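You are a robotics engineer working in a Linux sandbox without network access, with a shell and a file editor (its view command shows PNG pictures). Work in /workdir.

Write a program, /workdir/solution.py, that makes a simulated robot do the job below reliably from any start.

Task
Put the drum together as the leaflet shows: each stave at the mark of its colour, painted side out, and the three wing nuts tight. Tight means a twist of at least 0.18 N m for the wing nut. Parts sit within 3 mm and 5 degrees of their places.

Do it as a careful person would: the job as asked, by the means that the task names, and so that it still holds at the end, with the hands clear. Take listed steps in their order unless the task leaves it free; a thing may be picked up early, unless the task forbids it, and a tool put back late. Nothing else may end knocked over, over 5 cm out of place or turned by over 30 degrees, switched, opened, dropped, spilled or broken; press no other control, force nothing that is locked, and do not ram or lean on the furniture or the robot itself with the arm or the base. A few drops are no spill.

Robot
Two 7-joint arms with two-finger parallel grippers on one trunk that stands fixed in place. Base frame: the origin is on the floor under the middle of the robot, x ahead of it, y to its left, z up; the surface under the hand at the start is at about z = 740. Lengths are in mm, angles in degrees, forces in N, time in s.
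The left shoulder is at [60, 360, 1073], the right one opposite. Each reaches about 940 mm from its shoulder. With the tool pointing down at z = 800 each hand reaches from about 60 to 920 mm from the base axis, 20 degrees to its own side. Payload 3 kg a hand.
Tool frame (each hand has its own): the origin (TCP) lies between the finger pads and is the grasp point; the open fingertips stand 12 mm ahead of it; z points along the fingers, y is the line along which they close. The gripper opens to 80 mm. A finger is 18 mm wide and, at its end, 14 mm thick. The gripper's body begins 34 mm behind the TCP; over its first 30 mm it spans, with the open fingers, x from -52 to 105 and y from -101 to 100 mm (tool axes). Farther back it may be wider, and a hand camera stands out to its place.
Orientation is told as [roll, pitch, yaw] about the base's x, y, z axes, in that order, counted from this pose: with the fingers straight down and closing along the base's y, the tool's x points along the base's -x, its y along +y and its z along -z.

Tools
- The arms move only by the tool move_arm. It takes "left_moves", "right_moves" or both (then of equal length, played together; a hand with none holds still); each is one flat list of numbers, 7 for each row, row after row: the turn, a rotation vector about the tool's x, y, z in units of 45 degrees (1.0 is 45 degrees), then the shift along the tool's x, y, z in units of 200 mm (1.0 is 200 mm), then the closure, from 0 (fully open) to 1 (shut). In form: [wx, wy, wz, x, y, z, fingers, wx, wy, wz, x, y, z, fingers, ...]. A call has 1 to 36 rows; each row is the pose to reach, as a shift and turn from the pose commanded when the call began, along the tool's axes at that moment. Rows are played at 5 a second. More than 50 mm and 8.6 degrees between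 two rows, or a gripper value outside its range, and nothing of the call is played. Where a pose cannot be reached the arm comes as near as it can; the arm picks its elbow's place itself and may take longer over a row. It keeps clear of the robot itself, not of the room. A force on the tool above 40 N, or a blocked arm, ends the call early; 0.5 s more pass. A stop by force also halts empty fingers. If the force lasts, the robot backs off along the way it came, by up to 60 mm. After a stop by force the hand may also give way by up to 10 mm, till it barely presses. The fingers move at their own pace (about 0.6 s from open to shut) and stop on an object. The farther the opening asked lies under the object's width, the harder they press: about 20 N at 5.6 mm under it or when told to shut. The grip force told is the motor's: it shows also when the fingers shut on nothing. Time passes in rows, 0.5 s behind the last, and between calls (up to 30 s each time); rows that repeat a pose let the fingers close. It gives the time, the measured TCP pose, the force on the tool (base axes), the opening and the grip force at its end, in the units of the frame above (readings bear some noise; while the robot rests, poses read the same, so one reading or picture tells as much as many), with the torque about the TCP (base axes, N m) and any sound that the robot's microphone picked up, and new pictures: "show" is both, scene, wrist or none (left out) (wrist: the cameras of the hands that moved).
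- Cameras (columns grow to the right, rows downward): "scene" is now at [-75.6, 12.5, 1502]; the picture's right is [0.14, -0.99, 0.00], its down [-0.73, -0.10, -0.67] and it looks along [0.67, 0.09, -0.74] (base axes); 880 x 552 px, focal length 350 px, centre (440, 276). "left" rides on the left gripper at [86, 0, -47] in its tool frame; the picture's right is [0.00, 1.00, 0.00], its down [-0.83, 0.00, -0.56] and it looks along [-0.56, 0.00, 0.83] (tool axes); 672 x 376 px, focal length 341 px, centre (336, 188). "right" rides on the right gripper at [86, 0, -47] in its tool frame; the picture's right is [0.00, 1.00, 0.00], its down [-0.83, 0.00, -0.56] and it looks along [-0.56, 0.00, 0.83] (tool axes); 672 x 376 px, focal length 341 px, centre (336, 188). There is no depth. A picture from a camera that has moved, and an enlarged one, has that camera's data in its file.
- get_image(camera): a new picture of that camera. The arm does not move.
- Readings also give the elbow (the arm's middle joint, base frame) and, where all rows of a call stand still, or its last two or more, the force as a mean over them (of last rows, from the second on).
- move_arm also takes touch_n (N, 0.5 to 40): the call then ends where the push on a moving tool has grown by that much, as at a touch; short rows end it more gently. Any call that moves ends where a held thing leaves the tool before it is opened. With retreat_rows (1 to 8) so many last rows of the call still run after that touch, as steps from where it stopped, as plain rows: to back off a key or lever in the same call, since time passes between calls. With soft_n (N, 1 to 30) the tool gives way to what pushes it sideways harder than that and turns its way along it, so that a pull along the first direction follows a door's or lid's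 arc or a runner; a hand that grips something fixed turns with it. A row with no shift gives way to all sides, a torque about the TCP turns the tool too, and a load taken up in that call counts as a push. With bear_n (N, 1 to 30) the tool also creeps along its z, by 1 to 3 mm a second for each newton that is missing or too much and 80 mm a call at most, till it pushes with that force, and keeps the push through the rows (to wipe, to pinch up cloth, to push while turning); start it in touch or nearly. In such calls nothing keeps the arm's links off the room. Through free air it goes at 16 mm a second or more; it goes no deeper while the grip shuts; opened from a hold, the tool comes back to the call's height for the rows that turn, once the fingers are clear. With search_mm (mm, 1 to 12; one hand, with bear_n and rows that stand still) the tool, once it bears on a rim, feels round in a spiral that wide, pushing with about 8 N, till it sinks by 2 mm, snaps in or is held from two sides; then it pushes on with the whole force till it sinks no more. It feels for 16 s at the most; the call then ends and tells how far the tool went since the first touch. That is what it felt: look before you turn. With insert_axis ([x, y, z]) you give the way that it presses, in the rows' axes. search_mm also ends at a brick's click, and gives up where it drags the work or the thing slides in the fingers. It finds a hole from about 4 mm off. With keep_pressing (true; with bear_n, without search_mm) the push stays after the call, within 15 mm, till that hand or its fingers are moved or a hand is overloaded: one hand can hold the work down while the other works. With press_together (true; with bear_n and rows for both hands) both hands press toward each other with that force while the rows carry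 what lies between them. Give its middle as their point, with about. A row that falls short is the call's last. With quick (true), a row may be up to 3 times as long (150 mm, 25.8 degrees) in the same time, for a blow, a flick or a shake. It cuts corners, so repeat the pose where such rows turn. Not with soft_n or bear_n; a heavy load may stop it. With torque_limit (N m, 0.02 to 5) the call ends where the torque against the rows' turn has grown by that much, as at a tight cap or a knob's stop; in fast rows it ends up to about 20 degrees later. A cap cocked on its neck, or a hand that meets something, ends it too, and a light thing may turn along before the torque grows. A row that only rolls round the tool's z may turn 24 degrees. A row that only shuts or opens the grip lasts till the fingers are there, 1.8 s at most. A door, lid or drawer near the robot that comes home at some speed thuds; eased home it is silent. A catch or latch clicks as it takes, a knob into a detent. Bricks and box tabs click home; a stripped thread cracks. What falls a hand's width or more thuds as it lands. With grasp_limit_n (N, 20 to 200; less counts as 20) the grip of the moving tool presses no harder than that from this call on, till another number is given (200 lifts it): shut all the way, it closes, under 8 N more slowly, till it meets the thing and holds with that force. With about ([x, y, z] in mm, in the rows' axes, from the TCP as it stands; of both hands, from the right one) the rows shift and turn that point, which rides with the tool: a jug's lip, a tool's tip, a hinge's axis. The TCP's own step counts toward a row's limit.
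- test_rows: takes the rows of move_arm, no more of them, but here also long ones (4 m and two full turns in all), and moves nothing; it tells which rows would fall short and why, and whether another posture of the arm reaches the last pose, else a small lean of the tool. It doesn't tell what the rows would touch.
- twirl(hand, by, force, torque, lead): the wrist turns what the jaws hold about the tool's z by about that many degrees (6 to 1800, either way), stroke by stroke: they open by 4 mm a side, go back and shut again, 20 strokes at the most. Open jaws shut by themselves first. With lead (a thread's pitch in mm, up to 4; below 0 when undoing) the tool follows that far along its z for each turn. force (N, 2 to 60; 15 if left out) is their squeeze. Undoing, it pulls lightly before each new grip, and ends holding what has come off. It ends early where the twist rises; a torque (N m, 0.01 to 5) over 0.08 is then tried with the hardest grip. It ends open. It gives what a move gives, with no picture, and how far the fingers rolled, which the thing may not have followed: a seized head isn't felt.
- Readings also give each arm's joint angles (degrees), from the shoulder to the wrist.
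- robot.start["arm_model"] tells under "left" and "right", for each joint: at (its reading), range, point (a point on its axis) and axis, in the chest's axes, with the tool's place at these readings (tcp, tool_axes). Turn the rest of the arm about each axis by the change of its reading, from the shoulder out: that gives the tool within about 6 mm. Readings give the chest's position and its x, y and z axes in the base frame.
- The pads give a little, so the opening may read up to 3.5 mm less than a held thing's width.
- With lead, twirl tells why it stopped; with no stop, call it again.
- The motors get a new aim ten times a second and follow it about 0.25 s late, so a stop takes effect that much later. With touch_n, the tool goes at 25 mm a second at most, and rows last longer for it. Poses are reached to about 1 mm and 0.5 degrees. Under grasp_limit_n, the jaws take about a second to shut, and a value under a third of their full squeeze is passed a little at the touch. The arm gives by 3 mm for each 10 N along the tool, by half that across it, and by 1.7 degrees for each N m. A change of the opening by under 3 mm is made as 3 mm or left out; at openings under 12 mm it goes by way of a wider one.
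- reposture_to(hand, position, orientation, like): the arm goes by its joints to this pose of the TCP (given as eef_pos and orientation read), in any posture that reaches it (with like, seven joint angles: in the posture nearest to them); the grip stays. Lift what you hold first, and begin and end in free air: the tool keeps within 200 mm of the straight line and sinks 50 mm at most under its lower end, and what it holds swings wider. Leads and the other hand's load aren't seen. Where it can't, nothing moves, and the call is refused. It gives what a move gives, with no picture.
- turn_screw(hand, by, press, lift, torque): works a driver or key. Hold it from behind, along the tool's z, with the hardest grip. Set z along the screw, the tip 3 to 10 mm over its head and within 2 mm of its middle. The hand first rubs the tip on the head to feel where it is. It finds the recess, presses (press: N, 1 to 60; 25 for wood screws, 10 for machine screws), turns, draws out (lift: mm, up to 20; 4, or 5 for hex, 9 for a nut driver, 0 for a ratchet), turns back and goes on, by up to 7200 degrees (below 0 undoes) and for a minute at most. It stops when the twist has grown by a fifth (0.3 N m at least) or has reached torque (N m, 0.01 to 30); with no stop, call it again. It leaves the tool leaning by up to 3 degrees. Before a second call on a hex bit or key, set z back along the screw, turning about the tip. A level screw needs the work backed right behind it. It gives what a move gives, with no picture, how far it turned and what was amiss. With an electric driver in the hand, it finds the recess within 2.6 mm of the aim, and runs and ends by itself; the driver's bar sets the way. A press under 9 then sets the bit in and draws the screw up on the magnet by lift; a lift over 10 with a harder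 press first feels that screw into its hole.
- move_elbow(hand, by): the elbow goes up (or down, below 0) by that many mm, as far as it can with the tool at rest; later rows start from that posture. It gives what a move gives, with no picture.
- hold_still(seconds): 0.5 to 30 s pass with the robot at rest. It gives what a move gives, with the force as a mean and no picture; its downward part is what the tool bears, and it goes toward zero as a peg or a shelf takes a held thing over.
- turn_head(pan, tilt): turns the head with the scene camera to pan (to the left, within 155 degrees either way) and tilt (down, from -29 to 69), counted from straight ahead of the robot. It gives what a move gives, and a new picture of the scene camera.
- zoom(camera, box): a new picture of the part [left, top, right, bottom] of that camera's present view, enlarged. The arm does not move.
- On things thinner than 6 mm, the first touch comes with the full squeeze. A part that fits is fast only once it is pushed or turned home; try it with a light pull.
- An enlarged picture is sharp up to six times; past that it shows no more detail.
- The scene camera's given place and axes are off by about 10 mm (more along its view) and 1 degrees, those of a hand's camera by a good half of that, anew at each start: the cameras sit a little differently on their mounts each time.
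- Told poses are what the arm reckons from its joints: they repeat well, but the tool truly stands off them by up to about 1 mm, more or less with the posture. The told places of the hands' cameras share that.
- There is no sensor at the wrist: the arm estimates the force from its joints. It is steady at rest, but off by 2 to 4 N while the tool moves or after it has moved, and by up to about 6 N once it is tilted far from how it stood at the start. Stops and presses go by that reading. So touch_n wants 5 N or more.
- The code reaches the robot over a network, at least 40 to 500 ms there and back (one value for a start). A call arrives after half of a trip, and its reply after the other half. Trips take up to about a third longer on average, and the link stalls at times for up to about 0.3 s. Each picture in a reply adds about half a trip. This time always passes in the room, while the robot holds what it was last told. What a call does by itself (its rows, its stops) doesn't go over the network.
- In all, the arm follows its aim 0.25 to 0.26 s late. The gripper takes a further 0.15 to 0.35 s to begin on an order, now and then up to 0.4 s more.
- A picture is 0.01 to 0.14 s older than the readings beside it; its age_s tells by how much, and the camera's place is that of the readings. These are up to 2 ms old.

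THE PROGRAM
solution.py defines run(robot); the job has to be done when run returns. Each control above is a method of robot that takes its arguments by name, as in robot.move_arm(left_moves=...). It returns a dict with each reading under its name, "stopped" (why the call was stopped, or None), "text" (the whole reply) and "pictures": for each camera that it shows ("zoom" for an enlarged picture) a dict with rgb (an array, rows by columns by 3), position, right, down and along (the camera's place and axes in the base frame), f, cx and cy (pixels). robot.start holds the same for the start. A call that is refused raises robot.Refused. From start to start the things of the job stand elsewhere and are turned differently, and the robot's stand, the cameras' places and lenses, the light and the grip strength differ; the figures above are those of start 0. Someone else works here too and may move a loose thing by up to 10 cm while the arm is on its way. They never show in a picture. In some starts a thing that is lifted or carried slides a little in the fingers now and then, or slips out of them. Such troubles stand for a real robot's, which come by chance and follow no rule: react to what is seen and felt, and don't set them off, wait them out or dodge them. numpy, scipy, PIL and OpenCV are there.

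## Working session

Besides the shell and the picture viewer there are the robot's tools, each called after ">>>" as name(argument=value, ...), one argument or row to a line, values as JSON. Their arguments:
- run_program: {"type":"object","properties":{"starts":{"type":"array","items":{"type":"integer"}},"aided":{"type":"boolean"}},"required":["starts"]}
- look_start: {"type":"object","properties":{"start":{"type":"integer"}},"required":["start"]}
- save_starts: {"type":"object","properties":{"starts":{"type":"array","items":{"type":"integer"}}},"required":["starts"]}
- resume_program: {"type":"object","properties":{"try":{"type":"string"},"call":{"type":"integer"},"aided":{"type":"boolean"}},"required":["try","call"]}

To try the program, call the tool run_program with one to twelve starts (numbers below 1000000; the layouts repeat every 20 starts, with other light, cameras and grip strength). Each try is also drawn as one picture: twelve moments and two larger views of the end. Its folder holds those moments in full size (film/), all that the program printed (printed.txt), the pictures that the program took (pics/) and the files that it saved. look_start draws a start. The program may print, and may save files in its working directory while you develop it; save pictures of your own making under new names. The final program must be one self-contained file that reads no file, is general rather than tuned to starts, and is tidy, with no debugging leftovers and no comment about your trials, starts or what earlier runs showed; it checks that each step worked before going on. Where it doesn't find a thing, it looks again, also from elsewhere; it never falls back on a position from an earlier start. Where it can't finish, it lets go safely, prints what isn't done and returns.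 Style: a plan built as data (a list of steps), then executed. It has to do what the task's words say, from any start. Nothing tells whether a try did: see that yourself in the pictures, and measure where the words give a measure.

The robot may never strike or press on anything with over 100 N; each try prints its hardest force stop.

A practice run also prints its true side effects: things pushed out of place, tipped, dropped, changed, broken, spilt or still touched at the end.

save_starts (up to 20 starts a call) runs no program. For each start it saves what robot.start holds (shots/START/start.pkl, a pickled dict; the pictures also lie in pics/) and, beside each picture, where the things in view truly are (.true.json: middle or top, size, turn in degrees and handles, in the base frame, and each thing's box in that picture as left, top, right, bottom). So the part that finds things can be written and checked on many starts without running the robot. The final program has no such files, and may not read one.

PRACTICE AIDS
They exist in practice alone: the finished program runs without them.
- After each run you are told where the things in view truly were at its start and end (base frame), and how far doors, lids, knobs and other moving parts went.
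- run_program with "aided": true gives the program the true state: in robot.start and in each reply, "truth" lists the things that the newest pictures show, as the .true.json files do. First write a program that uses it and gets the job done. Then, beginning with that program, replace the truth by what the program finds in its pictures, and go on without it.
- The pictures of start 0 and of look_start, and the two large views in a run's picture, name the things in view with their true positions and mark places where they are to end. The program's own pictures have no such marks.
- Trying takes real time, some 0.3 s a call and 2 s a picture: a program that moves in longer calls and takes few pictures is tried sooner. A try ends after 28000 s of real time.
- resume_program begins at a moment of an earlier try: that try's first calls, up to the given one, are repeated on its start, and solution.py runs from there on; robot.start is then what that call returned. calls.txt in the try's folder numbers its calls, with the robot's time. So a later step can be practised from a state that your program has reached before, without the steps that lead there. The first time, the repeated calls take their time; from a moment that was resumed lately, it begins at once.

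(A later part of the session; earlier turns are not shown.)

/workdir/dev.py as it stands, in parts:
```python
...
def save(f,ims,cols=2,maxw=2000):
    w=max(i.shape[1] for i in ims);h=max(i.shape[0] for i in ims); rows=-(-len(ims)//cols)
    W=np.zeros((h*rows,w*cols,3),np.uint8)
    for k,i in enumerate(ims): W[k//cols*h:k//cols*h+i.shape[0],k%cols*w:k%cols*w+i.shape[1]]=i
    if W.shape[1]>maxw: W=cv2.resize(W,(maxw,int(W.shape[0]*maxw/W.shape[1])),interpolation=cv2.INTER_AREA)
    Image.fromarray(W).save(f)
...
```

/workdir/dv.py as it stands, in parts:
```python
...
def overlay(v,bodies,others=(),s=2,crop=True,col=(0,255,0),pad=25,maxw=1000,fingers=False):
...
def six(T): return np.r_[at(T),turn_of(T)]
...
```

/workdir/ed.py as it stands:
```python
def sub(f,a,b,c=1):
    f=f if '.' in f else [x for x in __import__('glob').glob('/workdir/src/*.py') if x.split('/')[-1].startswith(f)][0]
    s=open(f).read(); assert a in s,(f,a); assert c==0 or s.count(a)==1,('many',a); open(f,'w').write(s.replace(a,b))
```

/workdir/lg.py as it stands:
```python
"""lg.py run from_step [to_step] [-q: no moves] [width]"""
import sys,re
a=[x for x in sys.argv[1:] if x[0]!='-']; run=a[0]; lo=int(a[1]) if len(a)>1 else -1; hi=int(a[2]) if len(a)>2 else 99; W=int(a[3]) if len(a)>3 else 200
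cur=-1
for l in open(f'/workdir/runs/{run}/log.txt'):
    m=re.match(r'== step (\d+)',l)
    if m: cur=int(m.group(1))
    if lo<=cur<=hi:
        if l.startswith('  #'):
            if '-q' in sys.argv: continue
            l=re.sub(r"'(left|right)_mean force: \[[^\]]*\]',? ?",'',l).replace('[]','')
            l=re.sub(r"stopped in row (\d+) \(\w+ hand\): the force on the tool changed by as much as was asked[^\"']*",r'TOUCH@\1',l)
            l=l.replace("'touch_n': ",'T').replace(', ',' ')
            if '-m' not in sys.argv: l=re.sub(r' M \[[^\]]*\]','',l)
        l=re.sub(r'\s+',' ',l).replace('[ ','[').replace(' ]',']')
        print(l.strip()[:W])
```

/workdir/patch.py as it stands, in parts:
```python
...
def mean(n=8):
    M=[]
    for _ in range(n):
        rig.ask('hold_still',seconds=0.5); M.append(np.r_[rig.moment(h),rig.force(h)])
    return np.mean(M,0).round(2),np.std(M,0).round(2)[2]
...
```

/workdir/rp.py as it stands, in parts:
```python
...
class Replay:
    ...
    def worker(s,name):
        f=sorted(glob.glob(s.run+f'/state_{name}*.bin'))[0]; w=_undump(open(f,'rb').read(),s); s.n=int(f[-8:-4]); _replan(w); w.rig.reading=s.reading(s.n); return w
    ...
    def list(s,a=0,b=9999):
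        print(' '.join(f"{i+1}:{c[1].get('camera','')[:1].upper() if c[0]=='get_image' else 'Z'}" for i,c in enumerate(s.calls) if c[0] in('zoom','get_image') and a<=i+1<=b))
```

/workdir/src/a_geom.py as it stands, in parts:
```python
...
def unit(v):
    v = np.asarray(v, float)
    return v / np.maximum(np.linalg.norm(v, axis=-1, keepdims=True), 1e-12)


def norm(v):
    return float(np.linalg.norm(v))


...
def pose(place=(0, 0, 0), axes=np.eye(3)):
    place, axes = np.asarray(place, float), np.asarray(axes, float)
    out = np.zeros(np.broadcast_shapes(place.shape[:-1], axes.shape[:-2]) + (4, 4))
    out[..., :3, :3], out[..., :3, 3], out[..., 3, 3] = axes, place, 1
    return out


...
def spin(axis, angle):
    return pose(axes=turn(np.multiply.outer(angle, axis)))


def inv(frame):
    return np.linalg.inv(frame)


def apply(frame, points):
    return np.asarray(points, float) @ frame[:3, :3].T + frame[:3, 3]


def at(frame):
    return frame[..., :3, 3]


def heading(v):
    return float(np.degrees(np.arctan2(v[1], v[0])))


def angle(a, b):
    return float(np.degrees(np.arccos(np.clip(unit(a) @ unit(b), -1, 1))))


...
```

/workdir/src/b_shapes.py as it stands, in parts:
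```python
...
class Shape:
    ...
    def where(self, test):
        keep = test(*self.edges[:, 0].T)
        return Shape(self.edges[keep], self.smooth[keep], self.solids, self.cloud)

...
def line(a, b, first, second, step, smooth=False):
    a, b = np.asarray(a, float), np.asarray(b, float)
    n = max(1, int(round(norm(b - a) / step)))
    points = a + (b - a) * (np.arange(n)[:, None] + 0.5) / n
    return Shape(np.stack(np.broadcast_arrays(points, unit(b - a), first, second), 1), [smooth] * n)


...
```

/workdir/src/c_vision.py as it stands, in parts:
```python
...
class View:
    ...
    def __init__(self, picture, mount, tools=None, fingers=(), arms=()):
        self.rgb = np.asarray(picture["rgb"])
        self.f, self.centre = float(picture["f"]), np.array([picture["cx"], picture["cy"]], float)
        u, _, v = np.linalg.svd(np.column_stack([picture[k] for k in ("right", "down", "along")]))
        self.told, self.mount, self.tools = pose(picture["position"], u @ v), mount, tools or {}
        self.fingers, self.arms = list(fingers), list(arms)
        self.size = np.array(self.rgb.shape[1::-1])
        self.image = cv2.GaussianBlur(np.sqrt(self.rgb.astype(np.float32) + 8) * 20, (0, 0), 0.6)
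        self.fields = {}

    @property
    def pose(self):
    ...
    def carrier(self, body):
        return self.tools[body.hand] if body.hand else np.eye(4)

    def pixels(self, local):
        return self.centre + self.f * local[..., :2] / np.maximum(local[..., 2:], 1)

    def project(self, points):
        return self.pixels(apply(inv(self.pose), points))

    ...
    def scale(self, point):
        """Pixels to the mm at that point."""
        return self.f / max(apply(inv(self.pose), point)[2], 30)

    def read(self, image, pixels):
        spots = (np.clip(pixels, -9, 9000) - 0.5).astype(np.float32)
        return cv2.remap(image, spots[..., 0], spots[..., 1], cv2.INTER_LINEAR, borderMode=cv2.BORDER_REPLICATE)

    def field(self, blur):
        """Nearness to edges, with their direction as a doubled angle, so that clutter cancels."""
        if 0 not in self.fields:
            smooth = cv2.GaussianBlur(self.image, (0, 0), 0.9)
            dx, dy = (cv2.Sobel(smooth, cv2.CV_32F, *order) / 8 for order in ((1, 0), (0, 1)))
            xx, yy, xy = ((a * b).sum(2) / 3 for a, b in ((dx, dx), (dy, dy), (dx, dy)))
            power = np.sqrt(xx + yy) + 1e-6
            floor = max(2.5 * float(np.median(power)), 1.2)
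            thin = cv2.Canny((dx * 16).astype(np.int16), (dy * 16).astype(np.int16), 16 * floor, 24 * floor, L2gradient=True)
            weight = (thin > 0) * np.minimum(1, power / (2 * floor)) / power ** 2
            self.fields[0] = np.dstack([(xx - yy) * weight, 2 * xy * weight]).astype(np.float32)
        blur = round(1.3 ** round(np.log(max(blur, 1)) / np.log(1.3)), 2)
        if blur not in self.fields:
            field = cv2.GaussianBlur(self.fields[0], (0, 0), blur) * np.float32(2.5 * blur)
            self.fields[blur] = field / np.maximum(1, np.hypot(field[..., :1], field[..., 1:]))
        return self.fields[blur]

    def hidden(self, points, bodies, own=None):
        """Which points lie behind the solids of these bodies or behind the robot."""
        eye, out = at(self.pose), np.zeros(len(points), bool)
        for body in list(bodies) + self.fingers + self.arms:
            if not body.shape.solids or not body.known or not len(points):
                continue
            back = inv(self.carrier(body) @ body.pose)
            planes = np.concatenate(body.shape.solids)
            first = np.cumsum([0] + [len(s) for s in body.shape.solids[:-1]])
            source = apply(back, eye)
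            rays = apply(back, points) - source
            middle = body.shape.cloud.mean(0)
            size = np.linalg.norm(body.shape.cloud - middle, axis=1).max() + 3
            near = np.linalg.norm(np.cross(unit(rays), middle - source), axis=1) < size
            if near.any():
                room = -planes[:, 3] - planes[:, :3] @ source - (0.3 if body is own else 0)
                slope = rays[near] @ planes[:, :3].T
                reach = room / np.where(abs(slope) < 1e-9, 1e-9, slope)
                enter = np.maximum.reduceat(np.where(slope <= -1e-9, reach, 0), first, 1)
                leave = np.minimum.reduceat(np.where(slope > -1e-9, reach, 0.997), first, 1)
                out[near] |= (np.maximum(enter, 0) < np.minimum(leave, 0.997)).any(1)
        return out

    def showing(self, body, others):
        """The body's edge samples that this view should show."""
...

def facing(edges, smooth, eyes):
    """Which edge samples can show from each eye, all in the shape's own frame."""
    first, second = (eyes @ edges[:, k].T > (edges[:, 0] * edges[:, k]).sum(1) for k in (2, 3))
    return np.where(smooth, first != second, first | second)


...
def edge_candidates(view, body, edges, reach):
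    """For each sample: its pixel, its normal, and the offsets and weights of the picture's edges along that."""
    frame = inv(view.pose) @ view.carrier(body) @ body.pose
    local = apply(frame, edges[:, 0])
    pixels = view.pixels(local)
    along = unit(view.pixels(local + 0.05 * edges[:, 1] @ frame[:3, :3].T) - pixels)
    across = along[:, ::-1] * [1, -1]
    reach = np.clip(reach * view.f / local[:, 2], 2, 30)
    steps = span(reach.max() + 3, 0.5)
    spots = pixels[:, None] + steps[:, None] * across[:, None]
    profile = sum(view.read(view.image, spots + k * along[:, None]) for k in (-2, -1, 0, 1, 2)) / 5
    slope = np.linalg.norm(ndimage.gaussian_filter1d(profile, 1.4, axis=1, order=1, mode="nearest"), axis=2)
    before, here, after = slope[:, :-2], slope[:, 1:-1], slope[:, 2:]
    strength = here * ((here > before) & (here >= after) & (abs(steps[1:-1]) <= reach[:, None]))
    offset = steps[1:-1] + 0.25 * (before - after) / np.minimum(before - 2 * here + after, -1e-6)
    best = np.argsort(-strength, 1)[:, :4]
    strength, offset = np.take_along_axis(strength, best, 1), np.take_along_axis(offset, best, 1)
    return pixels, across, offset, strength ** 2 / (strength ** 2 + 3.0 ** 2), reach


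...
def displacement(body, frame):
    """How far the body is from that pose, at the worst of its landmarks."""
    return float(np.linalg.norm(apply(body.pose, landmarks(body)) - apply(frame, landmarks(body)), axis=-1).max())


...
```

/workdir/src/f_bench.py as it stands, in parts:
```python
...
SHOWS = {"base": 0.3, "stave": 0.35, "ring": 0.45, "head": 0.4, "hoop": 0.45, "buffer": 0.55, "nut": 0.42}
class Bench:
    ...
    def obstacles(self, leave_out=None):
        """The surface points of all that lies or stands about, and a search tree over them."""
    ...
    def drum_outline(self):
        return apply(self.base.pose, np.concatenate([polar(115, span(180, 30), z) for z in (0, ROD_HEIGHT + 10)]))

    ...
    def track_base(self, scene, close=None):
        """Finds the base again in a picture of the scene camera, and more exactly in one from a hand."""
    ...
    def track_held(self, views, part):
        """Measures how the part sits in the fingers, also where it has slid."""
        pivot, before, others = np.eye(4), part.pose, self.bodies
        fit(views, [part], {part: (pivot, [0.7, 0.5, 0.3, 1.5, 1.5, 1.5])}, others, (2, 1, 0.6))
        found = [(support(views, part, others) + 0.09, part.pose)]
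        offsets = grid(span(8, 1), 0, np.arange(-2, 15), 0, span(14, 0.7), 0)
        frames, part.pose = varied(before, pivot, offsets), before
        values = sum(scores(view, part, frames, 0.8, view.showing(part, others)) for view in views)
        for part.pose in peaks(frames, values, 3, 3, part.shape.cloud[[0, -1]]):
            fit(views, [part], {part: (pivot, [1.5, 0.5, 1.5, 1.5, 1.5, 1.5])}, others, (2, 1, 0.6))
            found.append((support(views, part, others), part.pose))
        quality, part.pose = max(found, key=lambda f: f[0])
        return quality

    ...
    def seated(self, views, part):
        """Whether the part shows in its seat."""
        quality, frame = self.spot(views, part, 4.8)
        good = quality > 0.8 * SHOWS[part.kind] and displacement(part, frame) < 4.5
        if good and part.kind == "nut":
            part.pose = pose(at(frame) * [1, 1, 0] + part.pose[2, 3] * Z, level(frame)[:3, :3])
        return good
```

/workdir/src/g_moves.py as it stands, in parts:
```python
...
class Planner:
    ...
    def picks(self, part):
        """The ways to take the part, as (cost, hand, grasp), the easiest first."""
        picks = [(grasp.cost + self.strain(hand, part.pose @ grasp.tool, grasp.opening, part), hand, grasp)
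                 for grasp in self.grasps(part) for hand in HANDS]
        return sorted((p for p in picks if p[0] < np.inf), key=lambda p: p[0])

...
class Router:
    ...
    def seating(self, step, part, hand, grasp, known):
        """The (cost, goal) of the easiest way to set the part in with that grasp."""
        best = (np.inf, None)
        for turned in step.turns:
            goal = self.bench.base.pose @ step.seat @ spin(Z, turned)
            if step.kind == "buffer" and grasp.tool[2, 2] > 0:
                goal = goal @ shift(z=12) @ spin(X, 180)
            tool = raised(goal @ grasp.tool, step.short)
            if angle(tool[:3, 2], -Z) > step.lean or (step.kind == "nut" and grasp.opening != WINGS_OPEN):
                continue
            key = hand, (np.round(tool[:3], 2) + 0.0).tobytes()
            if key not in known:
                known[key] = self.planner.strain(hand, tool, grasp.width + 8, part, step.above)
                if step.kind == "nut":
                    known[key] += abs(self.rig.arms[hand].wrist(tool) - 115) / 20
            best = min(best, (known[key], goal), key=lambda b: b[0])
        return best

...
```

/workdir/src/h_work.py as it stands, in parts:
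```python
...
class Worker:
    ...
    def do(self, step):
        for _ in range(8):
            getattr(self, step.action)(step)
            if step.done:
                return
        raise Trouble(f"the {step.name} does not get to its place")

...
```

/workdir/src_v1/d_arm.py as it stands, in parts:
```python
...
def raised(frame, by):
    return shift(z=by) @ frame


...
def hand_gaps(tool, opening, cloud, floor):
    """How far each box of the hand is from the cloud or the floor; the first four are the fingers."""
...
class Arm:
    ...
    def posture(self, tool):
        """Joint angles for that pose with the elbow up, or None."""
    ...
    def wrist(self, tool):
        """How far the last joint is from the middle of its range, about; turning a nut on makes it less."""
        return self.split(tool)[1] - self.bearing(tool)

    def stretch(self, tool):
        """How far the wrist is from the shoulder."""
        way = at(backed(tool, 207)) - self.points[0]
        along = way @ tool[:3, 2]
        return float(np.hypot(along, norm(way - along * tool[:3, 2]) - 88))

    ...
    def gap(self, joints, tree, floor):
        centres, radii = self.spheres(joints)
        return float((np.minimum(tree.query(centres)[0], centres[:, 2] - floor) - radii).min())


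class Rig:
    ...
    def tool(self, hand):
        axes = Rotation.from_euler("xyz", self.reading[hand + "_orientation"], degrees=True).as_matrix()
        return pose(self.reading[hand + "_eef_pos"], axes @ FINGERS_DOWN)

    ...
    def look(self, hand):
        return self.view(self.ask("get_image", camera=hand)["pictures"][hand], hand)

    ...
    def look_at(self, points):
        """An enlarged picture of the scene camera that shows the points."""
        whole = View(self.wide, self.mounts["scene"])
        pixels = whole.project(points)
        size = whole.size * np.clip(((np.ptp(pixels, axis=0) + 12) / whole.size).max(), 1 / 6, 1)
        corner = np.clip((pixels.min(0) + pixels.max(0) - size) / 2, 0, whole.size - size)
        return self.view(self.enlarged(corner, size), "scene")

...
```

```bash
cd /workdir && cat > t4.py <<'EOF'
from rp import *
for s in 2,5,6,12:
    R=Replay(f'031_start{s}'); w=R.worker('11'); b=w.bench; P=w.planner; st=w.plan[11]
    n=[x for x in b.parts if x.kind=='hoop'][0]
    pk=P.picks(n); print(s,six(n.pose),len(pk),[(round(c,1),h[0],round(heading(at(g.tool))),round(w.rig.arms[h].wrist(n.pose@g.tool))) for c,h,g in pk])
    for c,h,g in pk[:3]:
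        for t in st.turns:
            goal=b.base.pose@st.seat@spin(Z,t); tool=raised(goal@g.tool,st.short); arm=w.rig.arms[h]
            cloud,tree=b.obstacles(n); gaps,low=hand_gaps(tool,g.width+8,cloud,b.floor); j=arm.posture(tool)
            print('   ',h,t,round(arm.wrist(tool)),round(arm.stretch(raised(tool,50))),gaps.round(1),j is not None and round(arm.gap(j,tree,b.floor)))
EOF
python t4.py; python lg.py 031_start3 6 6 150 | cut -c1-150 | head -40; python lg.py 031_start8 7 8 150 -q | tail -12
```

```text
2 [538.09 261.74 740.38   0.    -0.14  24.68] 30 [(0.0, 'l', 180, -2), (0.0, 'l', 165, -20), (0.0, 'l', 45, 27), (0.0, 'l', 150, -37), (0.0, 'r', 180, 14), (0.0, 'l', -165, 15), (0.0, 'l', 60, 42), (0.0, 'r', 165, -2), (0.0, 'l', 75, 57), (0.0, 'r', -165, 31), (0.0, 'l', -150, 31), (0.1, 'l', 90, 73), (0.1, 'l', 30, 13), (0.1, 'r', 150, -18), (0.2, 'r', -150, 47), (0.3, 'l', -60, -65), (0.3, 'l', 90, -107), (0.4, 'l', -45, -52), (0.5, 'l', 75, -123), (0.5, 'l', -75, -78), (0.6, 'l', -60, 115), (0.6, 'l', -30, -40), (0.6, 'l', -75, 102), (0.7, 'r', -150, -133), (0.7, 'l', 60, -138), (0.8, 'l', 150, 143), (0.9, 'l', -45, 128), (1.0, 'r', -165, -149), (1.1, 'l', -150, -149), (1.4, 'l', -30, 140)]
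    left 0 -9 527 [  0.1  20.1  12.4  23.6  46.1  77.7  49.3  40.2  61.7 105.5] 111
    left 120 110 667 [  0.1  20.1  12.4  23.6  46.1  77.7  49.3  40.2  61.7 105.5] 102
    left 240 -140 596 [  0.1  20.1  12.4  23.6  46.1  77.7  49.3  40.2  61.7 105.5] 96
    left 0 -26 518 [  0.1  20.1  12.4  23.6  46.1  68.6  58.1  36.9  60.9 101.1] 105
    left 120 96 656 [  0.1  20.1  12.4  23.6  46.1  68.5  58.1  36.9  60.9 101.1] 95
    left 240 -155 617 [  0.1  20.1  12.4  23.6  46.1  68.5  58.1  36.9  60.9 101.1] 102
    left 0 25 617 [ 12.4  23.6   0.1  20.1  46.1  68.5  38.   54.5  69.9 101.1] 102
    left 120 154 518 [ 12.4  23.6   0.1  20.1  46.1  68.6  38.   54.5  69.9 101.1] 105
    left 240 -84 656 [ 12.4  23.6   0.1  20.1  46.1  68.5  38.   54.5  69.9 101.1] 96
5 [534.05 259.67 739.99  -0.1    0.08  29.82] 34 [(0.0, 'l', 180, 4), (0.0, 'l', 165, -13), (0.0, 'r', 165, 3), (0.0, 'l', 30, 18), (0.0, 'l', 150, -31), (0.0, 'l', 45, 32), (0.0, 'r', 180, 20), (0.0, 'l', -165, 21), (0.0, 'l', 60, 47), (0.0, 'l', 75, 62), (0.1, 'l', -150, 36), (0.1, 'r', -165, 36), (0.1, 'r', 150, -13), (0.1, 'l', 90, 79), (0.1, 'l', -30, -35), (0.1, 'l', -45, -48), (0.2, 'l', -60, -61), (0.2, 'r', -150, 53), (0.2, 'l', 90, -101), (0.3, 'l', -75, -74), (0.4, 'l', 75, -118), (0.5, 'l', -75, 106), (0.6, 'r', -150, -127), (0.6, 'l', -60, 119), (0.6, 'l', 60, -133), (0.8, 'l', -45, 132), (0.9, 'r', -165, -144), (1.0, 'l', 45, -148), (1.0, 'l', -150, -144), (1.0, 'l', 150, 149), (1.0, 'l', -30, 145), (1.1, 'l', -90, -87), (1.2, 'l', -90, 93), (2.2, 'r', -90, -62)]
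    left 0 -9 527 [  0.   20.   12.4  23.5  46.   77.7  49.3  40.2  61.7 105.5] 111
    left 120 110 666 [  0.   20.   12.4  23.5  46.   77.7  49.2  40.2  61.7 105.5] 102
    left 240 -140 596 [  0.   20.   12.4  23.5  46.   77.7  49.2  40.2  61.7 105.5] 96
    left 0 -26 517 [  0.   20.   12.4  23.5  46.   68.5  58.   36.9  60.9 101.1] 105
    left 120 96 655 [  0.   20.   12.4  23.5  46.   68.6  58.   36.9  60.9 101.1] 95
    left 240 -155 617 [  0.   20.   12.4  23.5  46.   68.6  58.   36.9  60.9 101.1] 102
    right 0 -8 549 [ 12.4  23.5   0.   20.   46.   68.5  38.   54.5  69.9 101.1] 114
    right 120 124 580 [ 12.4  23.5   0.   20.   46.   68.6  38.   54.5  69.9 101.1] 91
    right 240 -124 680 [ 12.4  23.5   0.   20.   46.   68.6  38.   54.5  69.9 101.1] 109
6 [482.93 409.99 740.04  -0.05  -0.1   29.88] 24 [(0.0, 'l', 180, -17), (0.0, 'l', 60, 27), (0.0, 'l', 45, 14), (0.0, 'l', 165, -35), (0.0, 'l', 75, 42), (0.0, 'l', -165, 1), (0.0, 'l', 30, 0), (0.0, 'l', 150, -54), (0.0, 'l', 90, 57), (0.0, 'l', -150, 18), (0.5, 'l', 90, -123), (0.5, 'l', 150, 126), (0.6, 'l', -75, 91), (0.6, 'l', -30, -51), (0.7, 'l', 75, -138), (0.8, 'l', -75, -89), (0.9, 'l', -60, 104), (0.9, 'l', -45, -63), (0.9, 'l', 165, 145), (0.9, 'l', -60, -76), (0.9, 'l', -45, 117), (1.0, 'l', -30, 129), (1.1, 'l', -90, 78), (1.3, 'l', -90, -102)]
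    left 0 -20 410 [  0.1  20.1  12.4  23.6  46.1  77.7  49.3  40.2  61.7 105.5] 117
    left 120 101 548 [  0.1  20.1  12.4  23.6  46.1  77.7  49.3  40.2  61.7 105.5] 100
    left 240 -152 501 [  0.1  20.1  12.4  23.6  46.1  77.7  49.3  40.2  61.7 105.5] 94
    left 0 28 501 [ 12.4  23.6   0.1  20.1  46.1  77.7  49.3  40.2  61.7 105.5] 94
    left 120 160 410 [ 12.4  23.6   0.1  20.1  46.1  77.7  49.5  40.2  61.7 105.5] False
    left 240 -79 548 [ 12.4  23.6   0.1  20.1  46.1  77.7  49.5  40.2  61.7 105.5] 99
    left 0 14 520 [ 12.4  23.6   0.1  20.1  46.1  68.5  38.   54.5  69.9 101.1] 101
    left 120 143 404 [ 12.4  23.6   0.1  20.1  46.1  68.6  38.   54.5  69.9 101.1] 109
    left 240 -92 535 [ 12.4  23.6   0.1  20.1  46.1  68.6  38.   54.5  69.9 101.1] 93
12 [497.33 300.01 739.85   0.03   0.02 -58.85] 31 [(0.0, 'l', -90, 2), (0.0, 'l', 150, 43), (0.0, 'l', 165, 59), (0.0, 'l', -75, 19), (0.1, 'r', -90, 17), (0.1, 'l', -150, -71), (0.1, 'l', 180, 75), (0.1, 'l', 90, -12), (0.1, 'l', -60, 35), (0.1, 'l', 75, -25), (0.1, 'l', -165, -88), (0.2, 'l', -165, 92), (0.2, 'l', 60, -37), (0.3, 'r', -75, 33), (0.3, 'l', 180, -105), (0.3, 'l', 45, -50), (0.3, 'l', -150, 109), (0.3, 'l', 30, -63), (0.3, 'l', -45, 50), (0.4, 'l', 165, -121), (0.5, 'r', -60, 50), (0.7, 'l', 150, -137), (0.7, 'r', -60, -130), (0.7, 'r', -45, 67), (0.9, 'l', 45, 130), (0.9, 'r', -45, -113), (0.9, 'l', -45, -130), (1.0, 'r', -75, -147), (1.0, 'l', 60, 143), (1.0, 'l', 30, 117), (1.2, 'l', -60, -145)]
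    left 0 82 572 [ 0.  20.  12.4 23.5 35.3 60.8 58.  40.9 60.9 98.9] 91
    left 120 -171 571 [ 0.  20.  12.4 23.5 35.3 60.8 58.  40.9 60.9 98.9] False
    left 240 -45 447 [ 0.  20.  12.4 23.5 35.3 60.8 58.  40.9 60.9 98.9] 100
    left 0 135 447 [12.4 23.5  0.  20.  35.3 60.8 34.9 63.7 76.9 98.9] 99
    left 120 -98 572 [12.4 23.5  0.  20.  35.3 60.8 34.9 63.7 76.9 98.9] 91
    left 240 9 571 [12.4 23.5  0.  20.  35.3 60.8 34.9 63.7 76.9 98.9] 109
    left 0 153 451 [ 12.4  23.5   0.   20.   46.   68.6  38.   54.5  69.9 101.1] 106
    left 120 -85 587 [ 12.4  23.5   0.   20.   46.   68.6  38.   54.5  69.9 101.1] 95
    left 240 23 553 [ 12.4  23.5   0.   20.   46.   68.6  38.   54.5  69.9 101.1] 102
== step 6 blue stave call 239 t 388.3
first_move blue stave [717. 341. 880. 0. 0. 80.] 1.37 left grasp [0. 0. -4. 0. -0. 0.] seat (0.2s)
# 240 l 22 t 394.2 [712.5 281.7 978.0] [-0.2 0.1 48.6] F [-0.9 -0.6 -0.7] w 26.2 0.0
# 241 l 7 t 396.3 [716.2 340.6 914.3] [0.3 -0.3 80.1] F [-0.9 0.9 0.8] w 26.2 0.0
spot blue stave 0.72 at [715.6 340.43 880.29] moved [-1.83 -0.54 0.16] [0.15 0.39 0.11] (0.1s)
# 243 l 2 t 397.7 [716.3 341.2 902.5] [0.2 0.1 80.1] F [-0.6 1.3 -0.5] w 26.2 0.0
# 244 l 7 {T7.0} t 399.8 [715.6 339.8 876.5] [0.3 -0.3 80.2] F [-0.4 0.3 0.3] w 26.2 0.2
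# 245 l 2 t 401.2 [715.5 339.6 876.6] [0.7 -0.3 80.1] F [-0.6 0.3 0.8] w 10.1 36.4
# 246 l 5 t 402.9 [715.3 340.1 900.3] [0.7 -0.3 80.1] F [0.6 -1.1 -0.8] w 10.1 37.3
# 247 l 26 t 408.8 [695.4 28.4 1037.9] [0.3 -0.2 -70.2] F [0.4 0.2 0.1] w 10.1 36.7
track_base [629.38 3.9 740.32 0.05 -0.09 -0.15] sup [0.67, 0.63] scene off [-0.02 -0.74 0.18 0.03 -0.04 -0.05] (0.2s)
track_held 0.77 [0.72, 0.65] moved [-0.54 -0.17 0.16 0.2 0.13 0.26] (0.2s)
# 250 l 2 t 410.8 [694.1 28.2 1029.2] [0.3 -0.2 -69.6] F [-0.2 1.0 -0.9] w 10.1 36.9
# 251 l 25 {T7.0} t 416.5 [694.6 29.0 904.0] [0.8 -0.4 -70.1] F [0.3 0.3 0.3] w 10.1 37.2
track_base [629.94 4.72 740.82 -0.01 0.01 -0.17] sup [0.71, 0.7] scene off [0.76 0.12 0.56 -0.02 0.01 -0.06] (0.2s)
track_held 0.76 [0.78, 0.55] moved [0.76 0.39 -0.64 -0.18 -0.76 0.25] (0.2s)
# 254 l 3 t 418.7 [689.8 26.6 898.4] [0.1 0.5 -69.6] F [-0.3 -0.2 0.1] w 10.1 36.7
# 255 l 3 t 420.0 [688.9 26.3 897.7] [0.1 0.5 -69.6] F [-0.3 -0.6 -0.5] w 10.1 36.7
# 256 l 4 t 421.4 [689.4 27.3 898.5] [0.1 0.4 -69.6] F [0.2 -0.3 0.4] w 10.1 37.2
# 257 l 7 {T7.0} t 423.5 [689.2 26.6 894.7] [0.2 0.5 -70.0] F [-0.5 -1.1 5.2] w 10.1 37.5
# 258 l 3 t 424.8 [689.1 26.8 899.1] [0.2 0.5 -70.0] F [-0.2 -0.8 -0.8] w 10.1 36.4
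# 259 l 2 {T7.0} t 425.9 [695.0 29.0 903.8] [0.2 0.5 -69.5] F [-0.4 0.8 0.5] w 10.1 36.8
track_base [629.58 5.08 740.85 -0.02 0.01 -0.24] sup [0.69, 0.69] scene off [0.35 0.51 0.64 -0.01 -0.01 -0.06] (0.2s)
track_held 0.72 [0.73, 0.53] moved [0.39 -0.08 -0.6 -0.11 -0.78 -0.02] (0.2s)
# 262 l 3 t 428.0 [689.1 26.8 898.1] [0.3 1.0 -70.0] F [0.3 -0.3 1.6] w 10.1 36.9
# 263 l 3 t 429.3 [689.6 26.8 897.2] [-0.1 1.1 -69.5] F [1.0 -0.5 0.3] w 10.1 37.7
# 264 l 4 t 430.8 [688.6 26.7 897.9] [0.2 1.3 -69.5] F [-0.6 0.6 -0.4] w 10.1 37.6
# 265 l 3 t 432.0 [689.1 27.2 897.4] [0.2 1.0 -70.0] F [-0.3 -1.2 0.7] w 10.1 37.1
# 266 l 7 {T7.0} t 434.3 [689.8 26.5 894.4] [0.2 1.3 -70.0] F [-1.0 0.4 0.7] w 10.1 36.7 ["TOUCH@7's line as far along as the tool got"]
# 267 l 3 t 435.6 [689.3 27.5 902.2] [0.2 1.3 -70.0] F [-1.6 0.8 -0.1] w 10.1 37.0
# 268 l 2 {T7.0} t 436.7 [694.7 28.4 903.9] [0.2 1.3 -70.0] F [-1.3 0.8 -0.8] w 10.1 37.0
track_base [629.84 4.66 740.72 -0. 0.02 -0.1] sup [0.7, 0.67] scene off [0.49 0.07 0.63 -0.01 0.01 0.04] (0.2s)
track_held 0.73 [0.74, 0.55] moved [-0.07 0.14 0.08 -0.17 -0.63 -0.07] (0.2s)
# 271 l 3 t 438.9 [689.9 25.8 897.2] [-0.3 1.8 -69.6] F [1.9 -1.9 0.8] w 10.1 36.5
# 272 l 7 {T7.0} t 441.3 [689.8 24.9 894.3] [-0.3 2.0 -69.6] F [0.7 0.6 1.4] w 10.1 36.8 ["TOUCH@7's line as far along as the tool got"]
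# 273 l 3 t 442.5 [690.0 25.7 902.3] [-0.4 2.0 -69.5] F [-0.5 0.4 -0.8] w 10.1 37.0
# 274 l 2 {T7.0} t 443.6 [693.8 28.2 903.2] [0.1 1.7 -70.1] F [-1.5 0.3 0.1] w 10.1 36.4
track_base [629.61 4.53 740.66 0.01 0.02 -0.09] sup [0.7, 0.69] scene off [0.27 -0.08 0.61 0.01 -0.01 0.03] (0.2s)
track_held 0.7 [0.69, 0.53] moved [-0.31 -0.15 -0.13 -0.12 -0.21 0.03] (0.2s)
# 277 l 3 t 445.8 [689.5 26.9 897.8] [-0.3 2.0 -69.6] F [0.4 -0.4 0.8] w 10.1 36.7
spot blue stave 0.68 at [683.34 261.98 879.67] moved [-1.22 0.2 0.1] [0.28 -0.29 -0.17] (0.1s)
track_base [629.47 3.12 739.55 -0.12 -0.04 -0.24] sup [0.65, 0.63] scene off [-1.29 -1.19 0.41 -0.08 -0.03 -0.06] (0.2s)
track_held 0.79 [0.78, 0.64] moved [0.04 0.27 -0.42 0.12 -0.23 -0.23] (0.2s)
track_base [629.44 3.53 739.24 -0.05 -0.01 -0.16] sup [0.7, 0.75] scene off [-1.18 -0.9 -0.1 0.03 -0. 0.06] (0.2s)
track_held 0.82 [0.81, 0.68] moved [-0.04 0.37 0.35 -0.01 -0.11 -0.] (0.2s)
spot blue stave 0.8 at [580.38 45.06 885.33] moved [-0.5 0.46 -0.27] [-1.55 1.8 -0.54] (0.1s)
track_base [629.64 3.35 739.18 -0.07 0.01 -0.21] sup [0.71, 0.68] scene off [-1. -1. -0.13 0. -0. 0.05] (0.2s)
spot blue stave 0.8 at [580.37 45.05 885.29] moved [-0.82 0.53 -0.25] [-1.5 1.74 -0.46] (0.1s)
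!! TROUBLE the blue stave does not sit right
== survey call 213 t 358.0
track_base [630.57 4.4 739.51 -0. -0. -0.16] sup [0.64] scene off [0. 0. 0. -0. -0. -0.] (0.3s)
cpu 39.173113551
```

```bash
cd /workdir && python lg.py 031_start3 6 6 150 -q | cut -c1-130 | grep held; cat > t4.py <<'EOF'
from rp import *
R=Replay('031_start3'); w=R.worker('06'); b=w.bench
R.list(240,290)
ims=[]
orig=Worker.sight
def sight(s,hand,part):
    rig, bench = s.rig, s.bench
    load = apply(rig.where(part), part.shape.cloud)
    close, scene = rig.look(hand), rig.look_at(np.concatenate([bench.drum_outline(), load]))
    bench.track_base(scene, close); bench.track_held([close, scene], part)
    if len(ims)<8: ims.extend([overlay(v,[part,b.base],b.bodies,maxw=640) for v in(close,scene)])
Worker.sight=sight
import io,contextlib,rp
try:
    rp._LOG=io.StringIO(); w.do(w.plan[6])
except Exception as e: print(e)
H=max(i.shape[0] for i in ims); W=max(i.shape[1] for i in ims)
pad=lambda i:np.pad(i,((0,H-i.shape[0]),(0,W-i.shape[1]),(0,0)))
Image.fromarray(np.vstack([np.hstack([pad(ims[2]),pad(ims[3])]),np.hstack([pad(ims[6]),pad(ims[7])])])).save('v/a.png')
EOF
python t4.py | tail -3
```

```text
track_held 0.77 [0.72, 0.65] moved [-0.54 -0.17 0.16 0.2 0.13 0.26] (0.2s)
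track_held 0.76 [0.78, 0.55] moved [0.76 0.39 -0.64 -0.18 -0.76 0.25] (0.2s)
track_held 0.72 [0.73, 0.53] moved [0.39 -0.08 -0.6 -0.11 -0.78 -0.02] (0.2s)
track_held 0.73 [0.74, 0.55] moved [-0.07 0.14 0.08 -0.17 -0.63 -0.07] (0.2s)
track_held 0.7 [0.69, 0.53] moved [-0.31 -0.15 -0.13 -0.12 -0.21 0.03] (0.2s)
track_held 0.72 [0.72, 0.53] moved [0.23 -0.02 -0.14 -0.35 -1.23 0.05] (0.2s)
track_held 0.69 [0.69, 0.51] moved [0.08 -0.3 0.05 -0.1 -1.02 -0.12] (0.2s)
track_held 0.7 [0.68, 0.53] moved [0.04 0.11 -0.19 -0.05 -1.13 0.12] (0.2s)
track_held 0.71 [0.71, 0.53] moved [0.77 0.63 0.08 0.01 -1.23 -0.05] (0.2s)
track_held 0.68 [0.68, 0.52] moved [-0.85 -0.55 0.53 0.05 -0.21 0.21] (0.2s)
track_held 0.67 [0.65, 0.52] moved [-0.2 0.04 -0.38 0.27 -0.55 -0.34] (0.2s)
track_held 0.68 [0.68, 0.5] moved [0.72 -0.06 -0.26 -0.27 -0.91 0.11] (0.2s)
track_held 0.68 [0.67, 0.53] moved [-0.93 0.24 -0.05 0.19 -0.43 0.11] (0.2s)
track_held 0.68 [0.69, 0.49] moved [0.6 -0.42 0.78 -0.18 -0.71 -0.12] (0.2s)
track_held 0.68 [0.73, 0.47] moved [0.09 0.31 0.2 -0.12 0.78 0.16] (0.2s)
242:L 248:L 249:Z 252:L 253:Z 260:L 261:Z 269:L 270:Z 275:L 276:Z 284:L 285:Z
the blue stave does not go in
```

View /workdir/v/a.png

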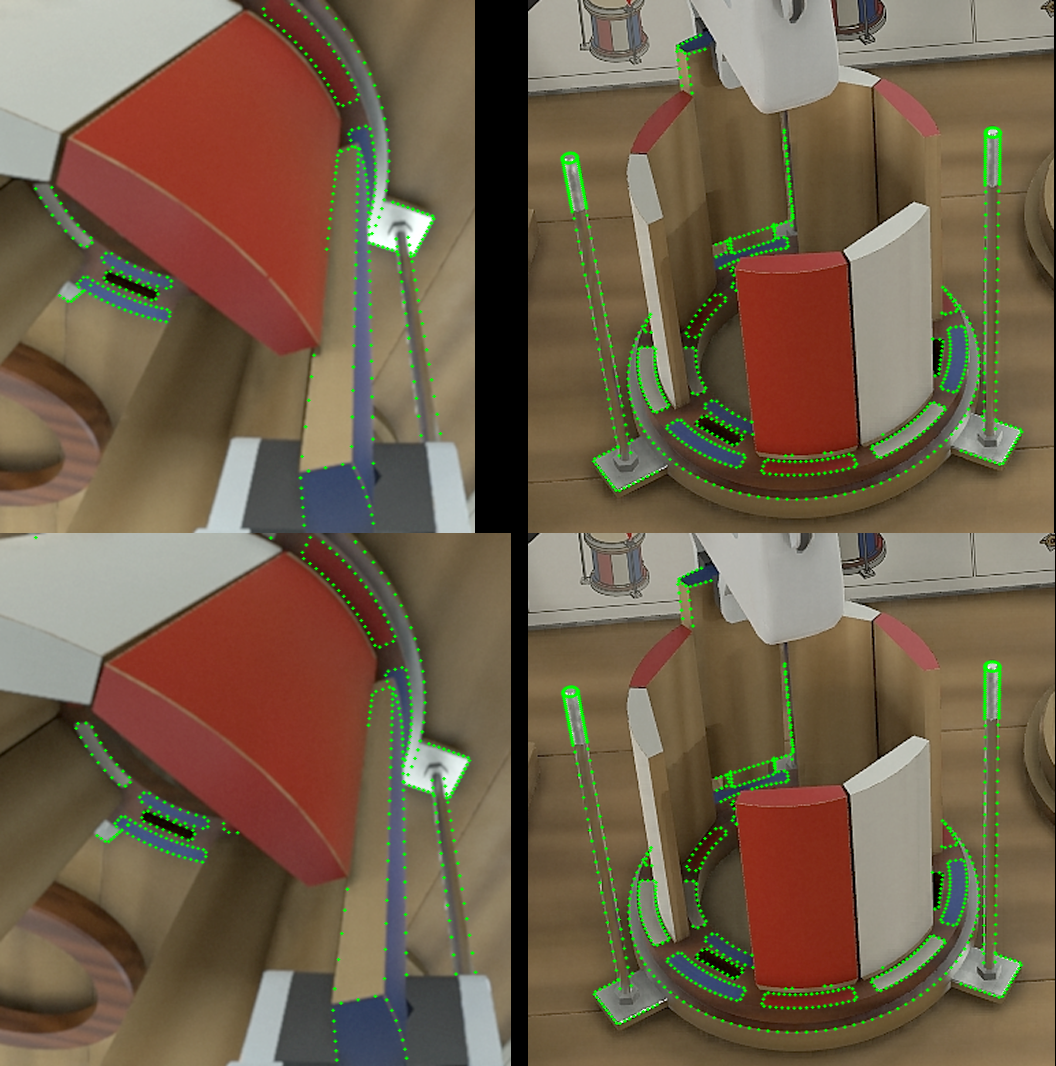

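```bash
cd /workdir && cat > t4.py <<'EOF'
from rp import *
R=Replay('031_start3'); w=R.worker('06'); b=w.bench
ims=[]
def crop(v,bodies,p,r=28,S=420,draw=True):
    c=v.project(p); s=v.scale(p); lo=(c-r*s).astype(int); n=int(2*r*s)
    im=cv2.resize(v.rgb[max(lo[1],0):lo[1]+n,max(lo[0],0):lo[0]+n],(S,S),interpolation=cv2.INTER_CUBIC); im=(255*(im/255.)**.7).astype(np.uint8)
    if draw:
      for bd,col in zip(bodies,[(0,255,0),(255,255,0)]):
        e=v.showing(bd,b.bodies)
        for u in v.project(apply(v.carrier(bd)@bd.pose,e[:,0])): cv2.circle(im,tuple(np.round(((u-lo)*S/n-.5)*16).astype(int).tolist()),18,col,-1,cv2.LINE_AA,4)
    return im
def sight(s,hand,part):
    rig, bench = s.rig, s.bench
    load = apply(rig.where(part), part.shape.cloud)
    close, scene = rig.look(hand), rig.look_at(np.concatenate([bench.drum_outline(), load]))
    bench.track_base(scene, close); bench.track_held([close, scene], part)
    p=apply(rig.where(part),[0,0,-125])
    ims.append([crop(scene,[part,b.base],p,draw=False),crop(scene,[part,b.base],p),crop(close,[part,b.base],p)])
    print(six(part.pose@spin(X,180)), at(rig.tool(hand)),'tenon',apply(inv(b.base.pose@w.plan[6].seat)@rig.where(part),[0,0,-132]),file=sys.stderr)
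Worker.sight=sight
import io,rp
try:
    rp._LOG=io.StringIO(); w.do(w.plan[6])
except Exception as e: print(e)
Image.fromarray(np.vstack([np.hstack(ims[k]) for k in (0,1,5)])).save('v/a.png')
EOF
python t4.py | tail -3
```

```text
the blue stave does not go in[  -1.4    -0.14   -3.52   -0.45    0.63 -179.77] [ 695.4   28.4 1037.9] tenon [ 0.5   6.81 22.58]
[  -0.59    0.23   -4.18    0.75    0.35 -179.52] [694.6  29.  904. ] tenon [   1.67    7.06 -111.01]
[  -0.15    0.14   -4.78    1.97    0.16 -179.53] [695.   29.  903.8] tenon [   1.54    6.51 -110.64]
[  -0.16    0.27   -4.7     2.96   -0.11 -179.58] [694.7  28.4 903.9] tenon [   1.37    6.41 -110.49]
[  -0.45    0.11   -4.83    3.29   -0.3  -179.55] [693.8  28.2 903.2] tenon [   1.1     5.66 -111.02]
[  -0.11    0.06   -4.98    5.21   -0.85 -179.44] [694.4  29.2 902.8] tenon [   1.72    6.85 -111.32]
[   0.05   -0.24   -4.93    6.81   -1.02 -179.51] [694.7  29.  904. ] tenon [   1.57    6.05 -110.27]
[   0.19   -0.13   -5.12    8.57   -1.1  -179.32] [695.1  29.1 902.8] tenon [   1.73    6.64 -111.27]
[   1.07    0.49   -5.03   10.48   -1.1  -179.27] [694.8  28.6 902.9] tenon [   1.73    6.69 -111.06]
[   0.24   -0.05   -4.5    10.83   -1.   -179.05] [694.7  28.3 903.4] tenon [   0.83    5.07 -111.26]
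[   0.08    0.01   -4.88   11.71   -0.62 -179.37] [694.8  28.9 903.2] tenon [   1.18    5.29 -111.23]
[   0.88   -0.07   -5.13   13.12   -1.02 -179.14] [694.6  29.1 903.4] tenon [   1.64    6.29 -110.64]
[  -0.01    0.19   -5.18   13.78   -0.71 -179.  ] [694.1  28.4 902.7] tenon [   1.06    5.47 -111.19]
[   0.65   -0.24   -4.4    14.9    -1.01 -179.02] [694.8  28.9 903.1] tenon [   1.96    6.96 -111.24]
[   0.69    0.06   -4.21   13.66   -1.17 -178.94] [694.3  28.8 903.5] tenon [  -2.84    5.69 -111.18]
```

View /workdir/v/a.png

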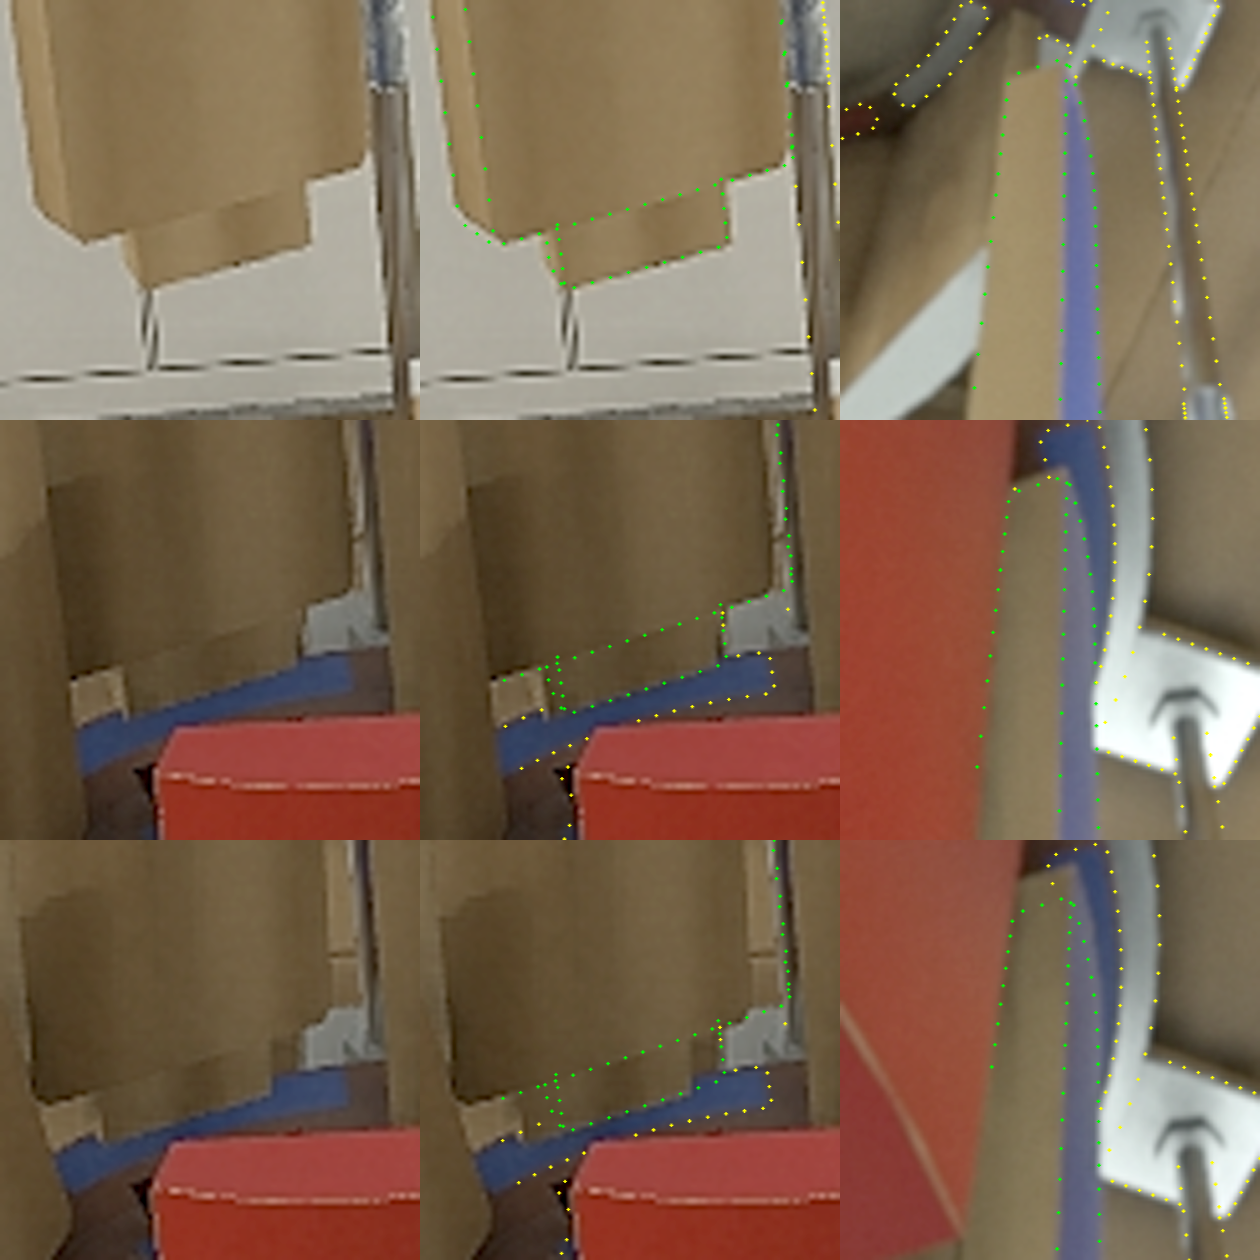

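```bash
cd /workdir && python - <<'EOF'
from ed import sub
sub('c_','''        self.fields = {}

    @property''','''        self.fields, self.explained = {}, None

    @property''')
s=open('src/c_vision.py').read()
a=s.index('    def field(self, blur):'); b=s.index('    def hidden(self')
s=s[:a]+'''    def edge_map(self):
        """The picture's edges, with their direction as a doubled angle, so that clutter cancels."""
        slopes = [cv2.Sobel(cv2.GaussianBlur(self.image, (0, 0), 0.9), cv2.CV_16S, *order, scale=2) for order in ((1, 0), (0, 1))]
        xx, yy, xy = (np.einsum("ijk,ijk->ij", slopes[a], slopes[b], dtype=np.float32) / 768 for a, b in ((0, 0), (1, 1), (0, 1)))
        power = np.sqrt(xx + yy) + 1e-6
        floor = max(2.5 * float(np.median(power[::3, ::3])), 1.2)
        weight = (cv2.Canny(*slopes, 16 * floor, 24 * floor, L2gradient=True) > 0) * np.minimum(1, power / (2 * floor)) / power ** 2
        edges = np.dstack([(xx - yy) * weight, 2 * xy * weight])
        if self.explained is not None:
            edges[(edges * self.explained).sum(2) > 60 * np.hypot(edges[..., 0], edges[..., 1])] = 0
        return edges

    def field(self, blur):
        """Nearness to the edges."""
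        blur = round(1.3 ** round(np.log(max(blur, 1)) / np.log(1.3)), 2)
        if blur not in self.fields:
            edges = self.fields[0] if self.fields else self.edge_map()
            field = cv2.GaussianBlur(edges, (0, 0), blur) * np.float32(2.5 * blur)
            field /= np.maximum(1, np.hypot(field[..., :1], field[..., 1:]))
            self.fields = {**dict(list(self.fields.items())[-2:]), 0: edges, blur: field}
        return self.fields[blur]

    def discount(self, bodies, others, width=1.2):
        """From now on, leaves out the picture's edges that lie within that width of these bodies' edges."""
        self.fields, self.explained = {}, np.zeros(self.rgb.shape[:2] + (2,), np.int8)
        for body in bodies:
            edges, frame = self.showing(body, others), self.carrier(body) @ body.pose
            ends = [self.project(apply(frame, edges[:, 0] + by * edges[:, 1])) for by in (-3, 3)]
            thickness = max(round(2 * width * self.scale(apply(frame, body.shape.cloud.mean(0)))), 2)
            for first, last, way in zip(*(np.int32(16 * end - 8).tolist() for end in ends), doubled(ends[1] - ends[0])):
                cv2.line(self.explained, first, last, (100 * way).tolist(), thickness, shift=4)

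'''+s[b:]
s=s.replace('''def facing(edges''','''def doubled(along):
    """The doubled angle of the normal to a way in the picture, as a unit vector."""
    u, v = np.moveaxis(unit(along), -1, 0)
    return np.stack([v * v - u * u, -2 * u * v], -1)


def facing(edges''')
s=s.replace('''    return pixels, across, offset, strength ** 2''','''    if view.explained is not None:
        spots = np.clip(pixels[:, None] + np.clip(offset, -99, 99)[..., None] * across[:, None], 0, view.size - 1).astype(int)
        strength *= (view.explained[spots[..., 1], spots[..., 0]] * doubled(along)[:, None]).sum(2) < 60
    return pixels, across, offset, strength ** 2''')
open('src/c_vision.py','w').write(s)
sub('f_','''        pivot, before, others = np.eye(4), part.pose, self.bodies
''','''        pivot, before, others = np.eye(4), part.pose, self.bodies
        for view in views:
            view.discount([b for b in others if b is self.base or b.placed], others)
''')
sub('f_','''        good = quality > 0.8 * SHOWS[part.kind] and displacement(part, frame) < 4.5
''','''        off = inv(part.pose) @ frame
        good = quality > 0.8 * SHOWS[part.kind] and norm(at(off)) < 3.5 and angle(off[:3, 2], Z) < 6
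''')
sub('g_','tool = raised(goal @ grasp.tool, step.short)','tool = raised(goal @ grasp.tool, step.short + 1.5)')
EOF
python t4.py 2>&1| tail -16; python t5.py 031_start8 | cut -c1-150
```

```text
[  -1.43   -0.18   -3.5    -0.51    0.55 -179.72] [ 695.4   28.4 1037.9] tenon [ 0.44  6.9  22.56]
[  -0.34    0.35   -4.09   -0.7     0.5  -179.78] [694.6  29.  904. ] tenon [  -0.7     6.97 -111.11]
call 260 differs: get_image vs move_arm
Traceback (most recent call last):
  File "/workdir/t4.py", line 25, in <module>
    Image.fromarray(np.vstack([np.hstack(ims[k]) for k in (0,1,5)])).save('v/a.png')
                                         ~~~^^^
IndexError: list index out of range
start 106
   mem hunt 183 252
   mem find_base 180 252
  calibrate right [ 3.22 -2.26 14.7  -0.15 -0.6  -0.22] base [630.12   5.35 739.41  -0.01   0.03   0.07] [0.47, 0.57, 0.58, 0.62] [0.54, 0.62, 0.82, 0
  calibrate left [ 5.29  1.25 -2.25 -0.44 -0.01  0.38] base [630.41   4.52 739.51   0.03  -0.01  -0.16] [0.66, 0.63, 0.62, 0.45] [0.35, 0.81, 0.7, 0.7
   mem hunt 275 335
  find_missing [('ring', [535.0, -199.0, 739.0, -0.0, -0.0, -0.0]), ('hoop', [534.0, 260.0, 740.0, 0.0, -0.0, 30.0]), ('head', [724.0, -201.0, 739.0, 
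  take_stock [-1.01 -1.82 -5.57  0.98  0.27 -0.37] ['blue', 'red', 'white', 'blue', 'red', 'white', 'blue', 'red', 'white'] [('base', [630.0, 5.0, 740
370 17.52060103416443
```

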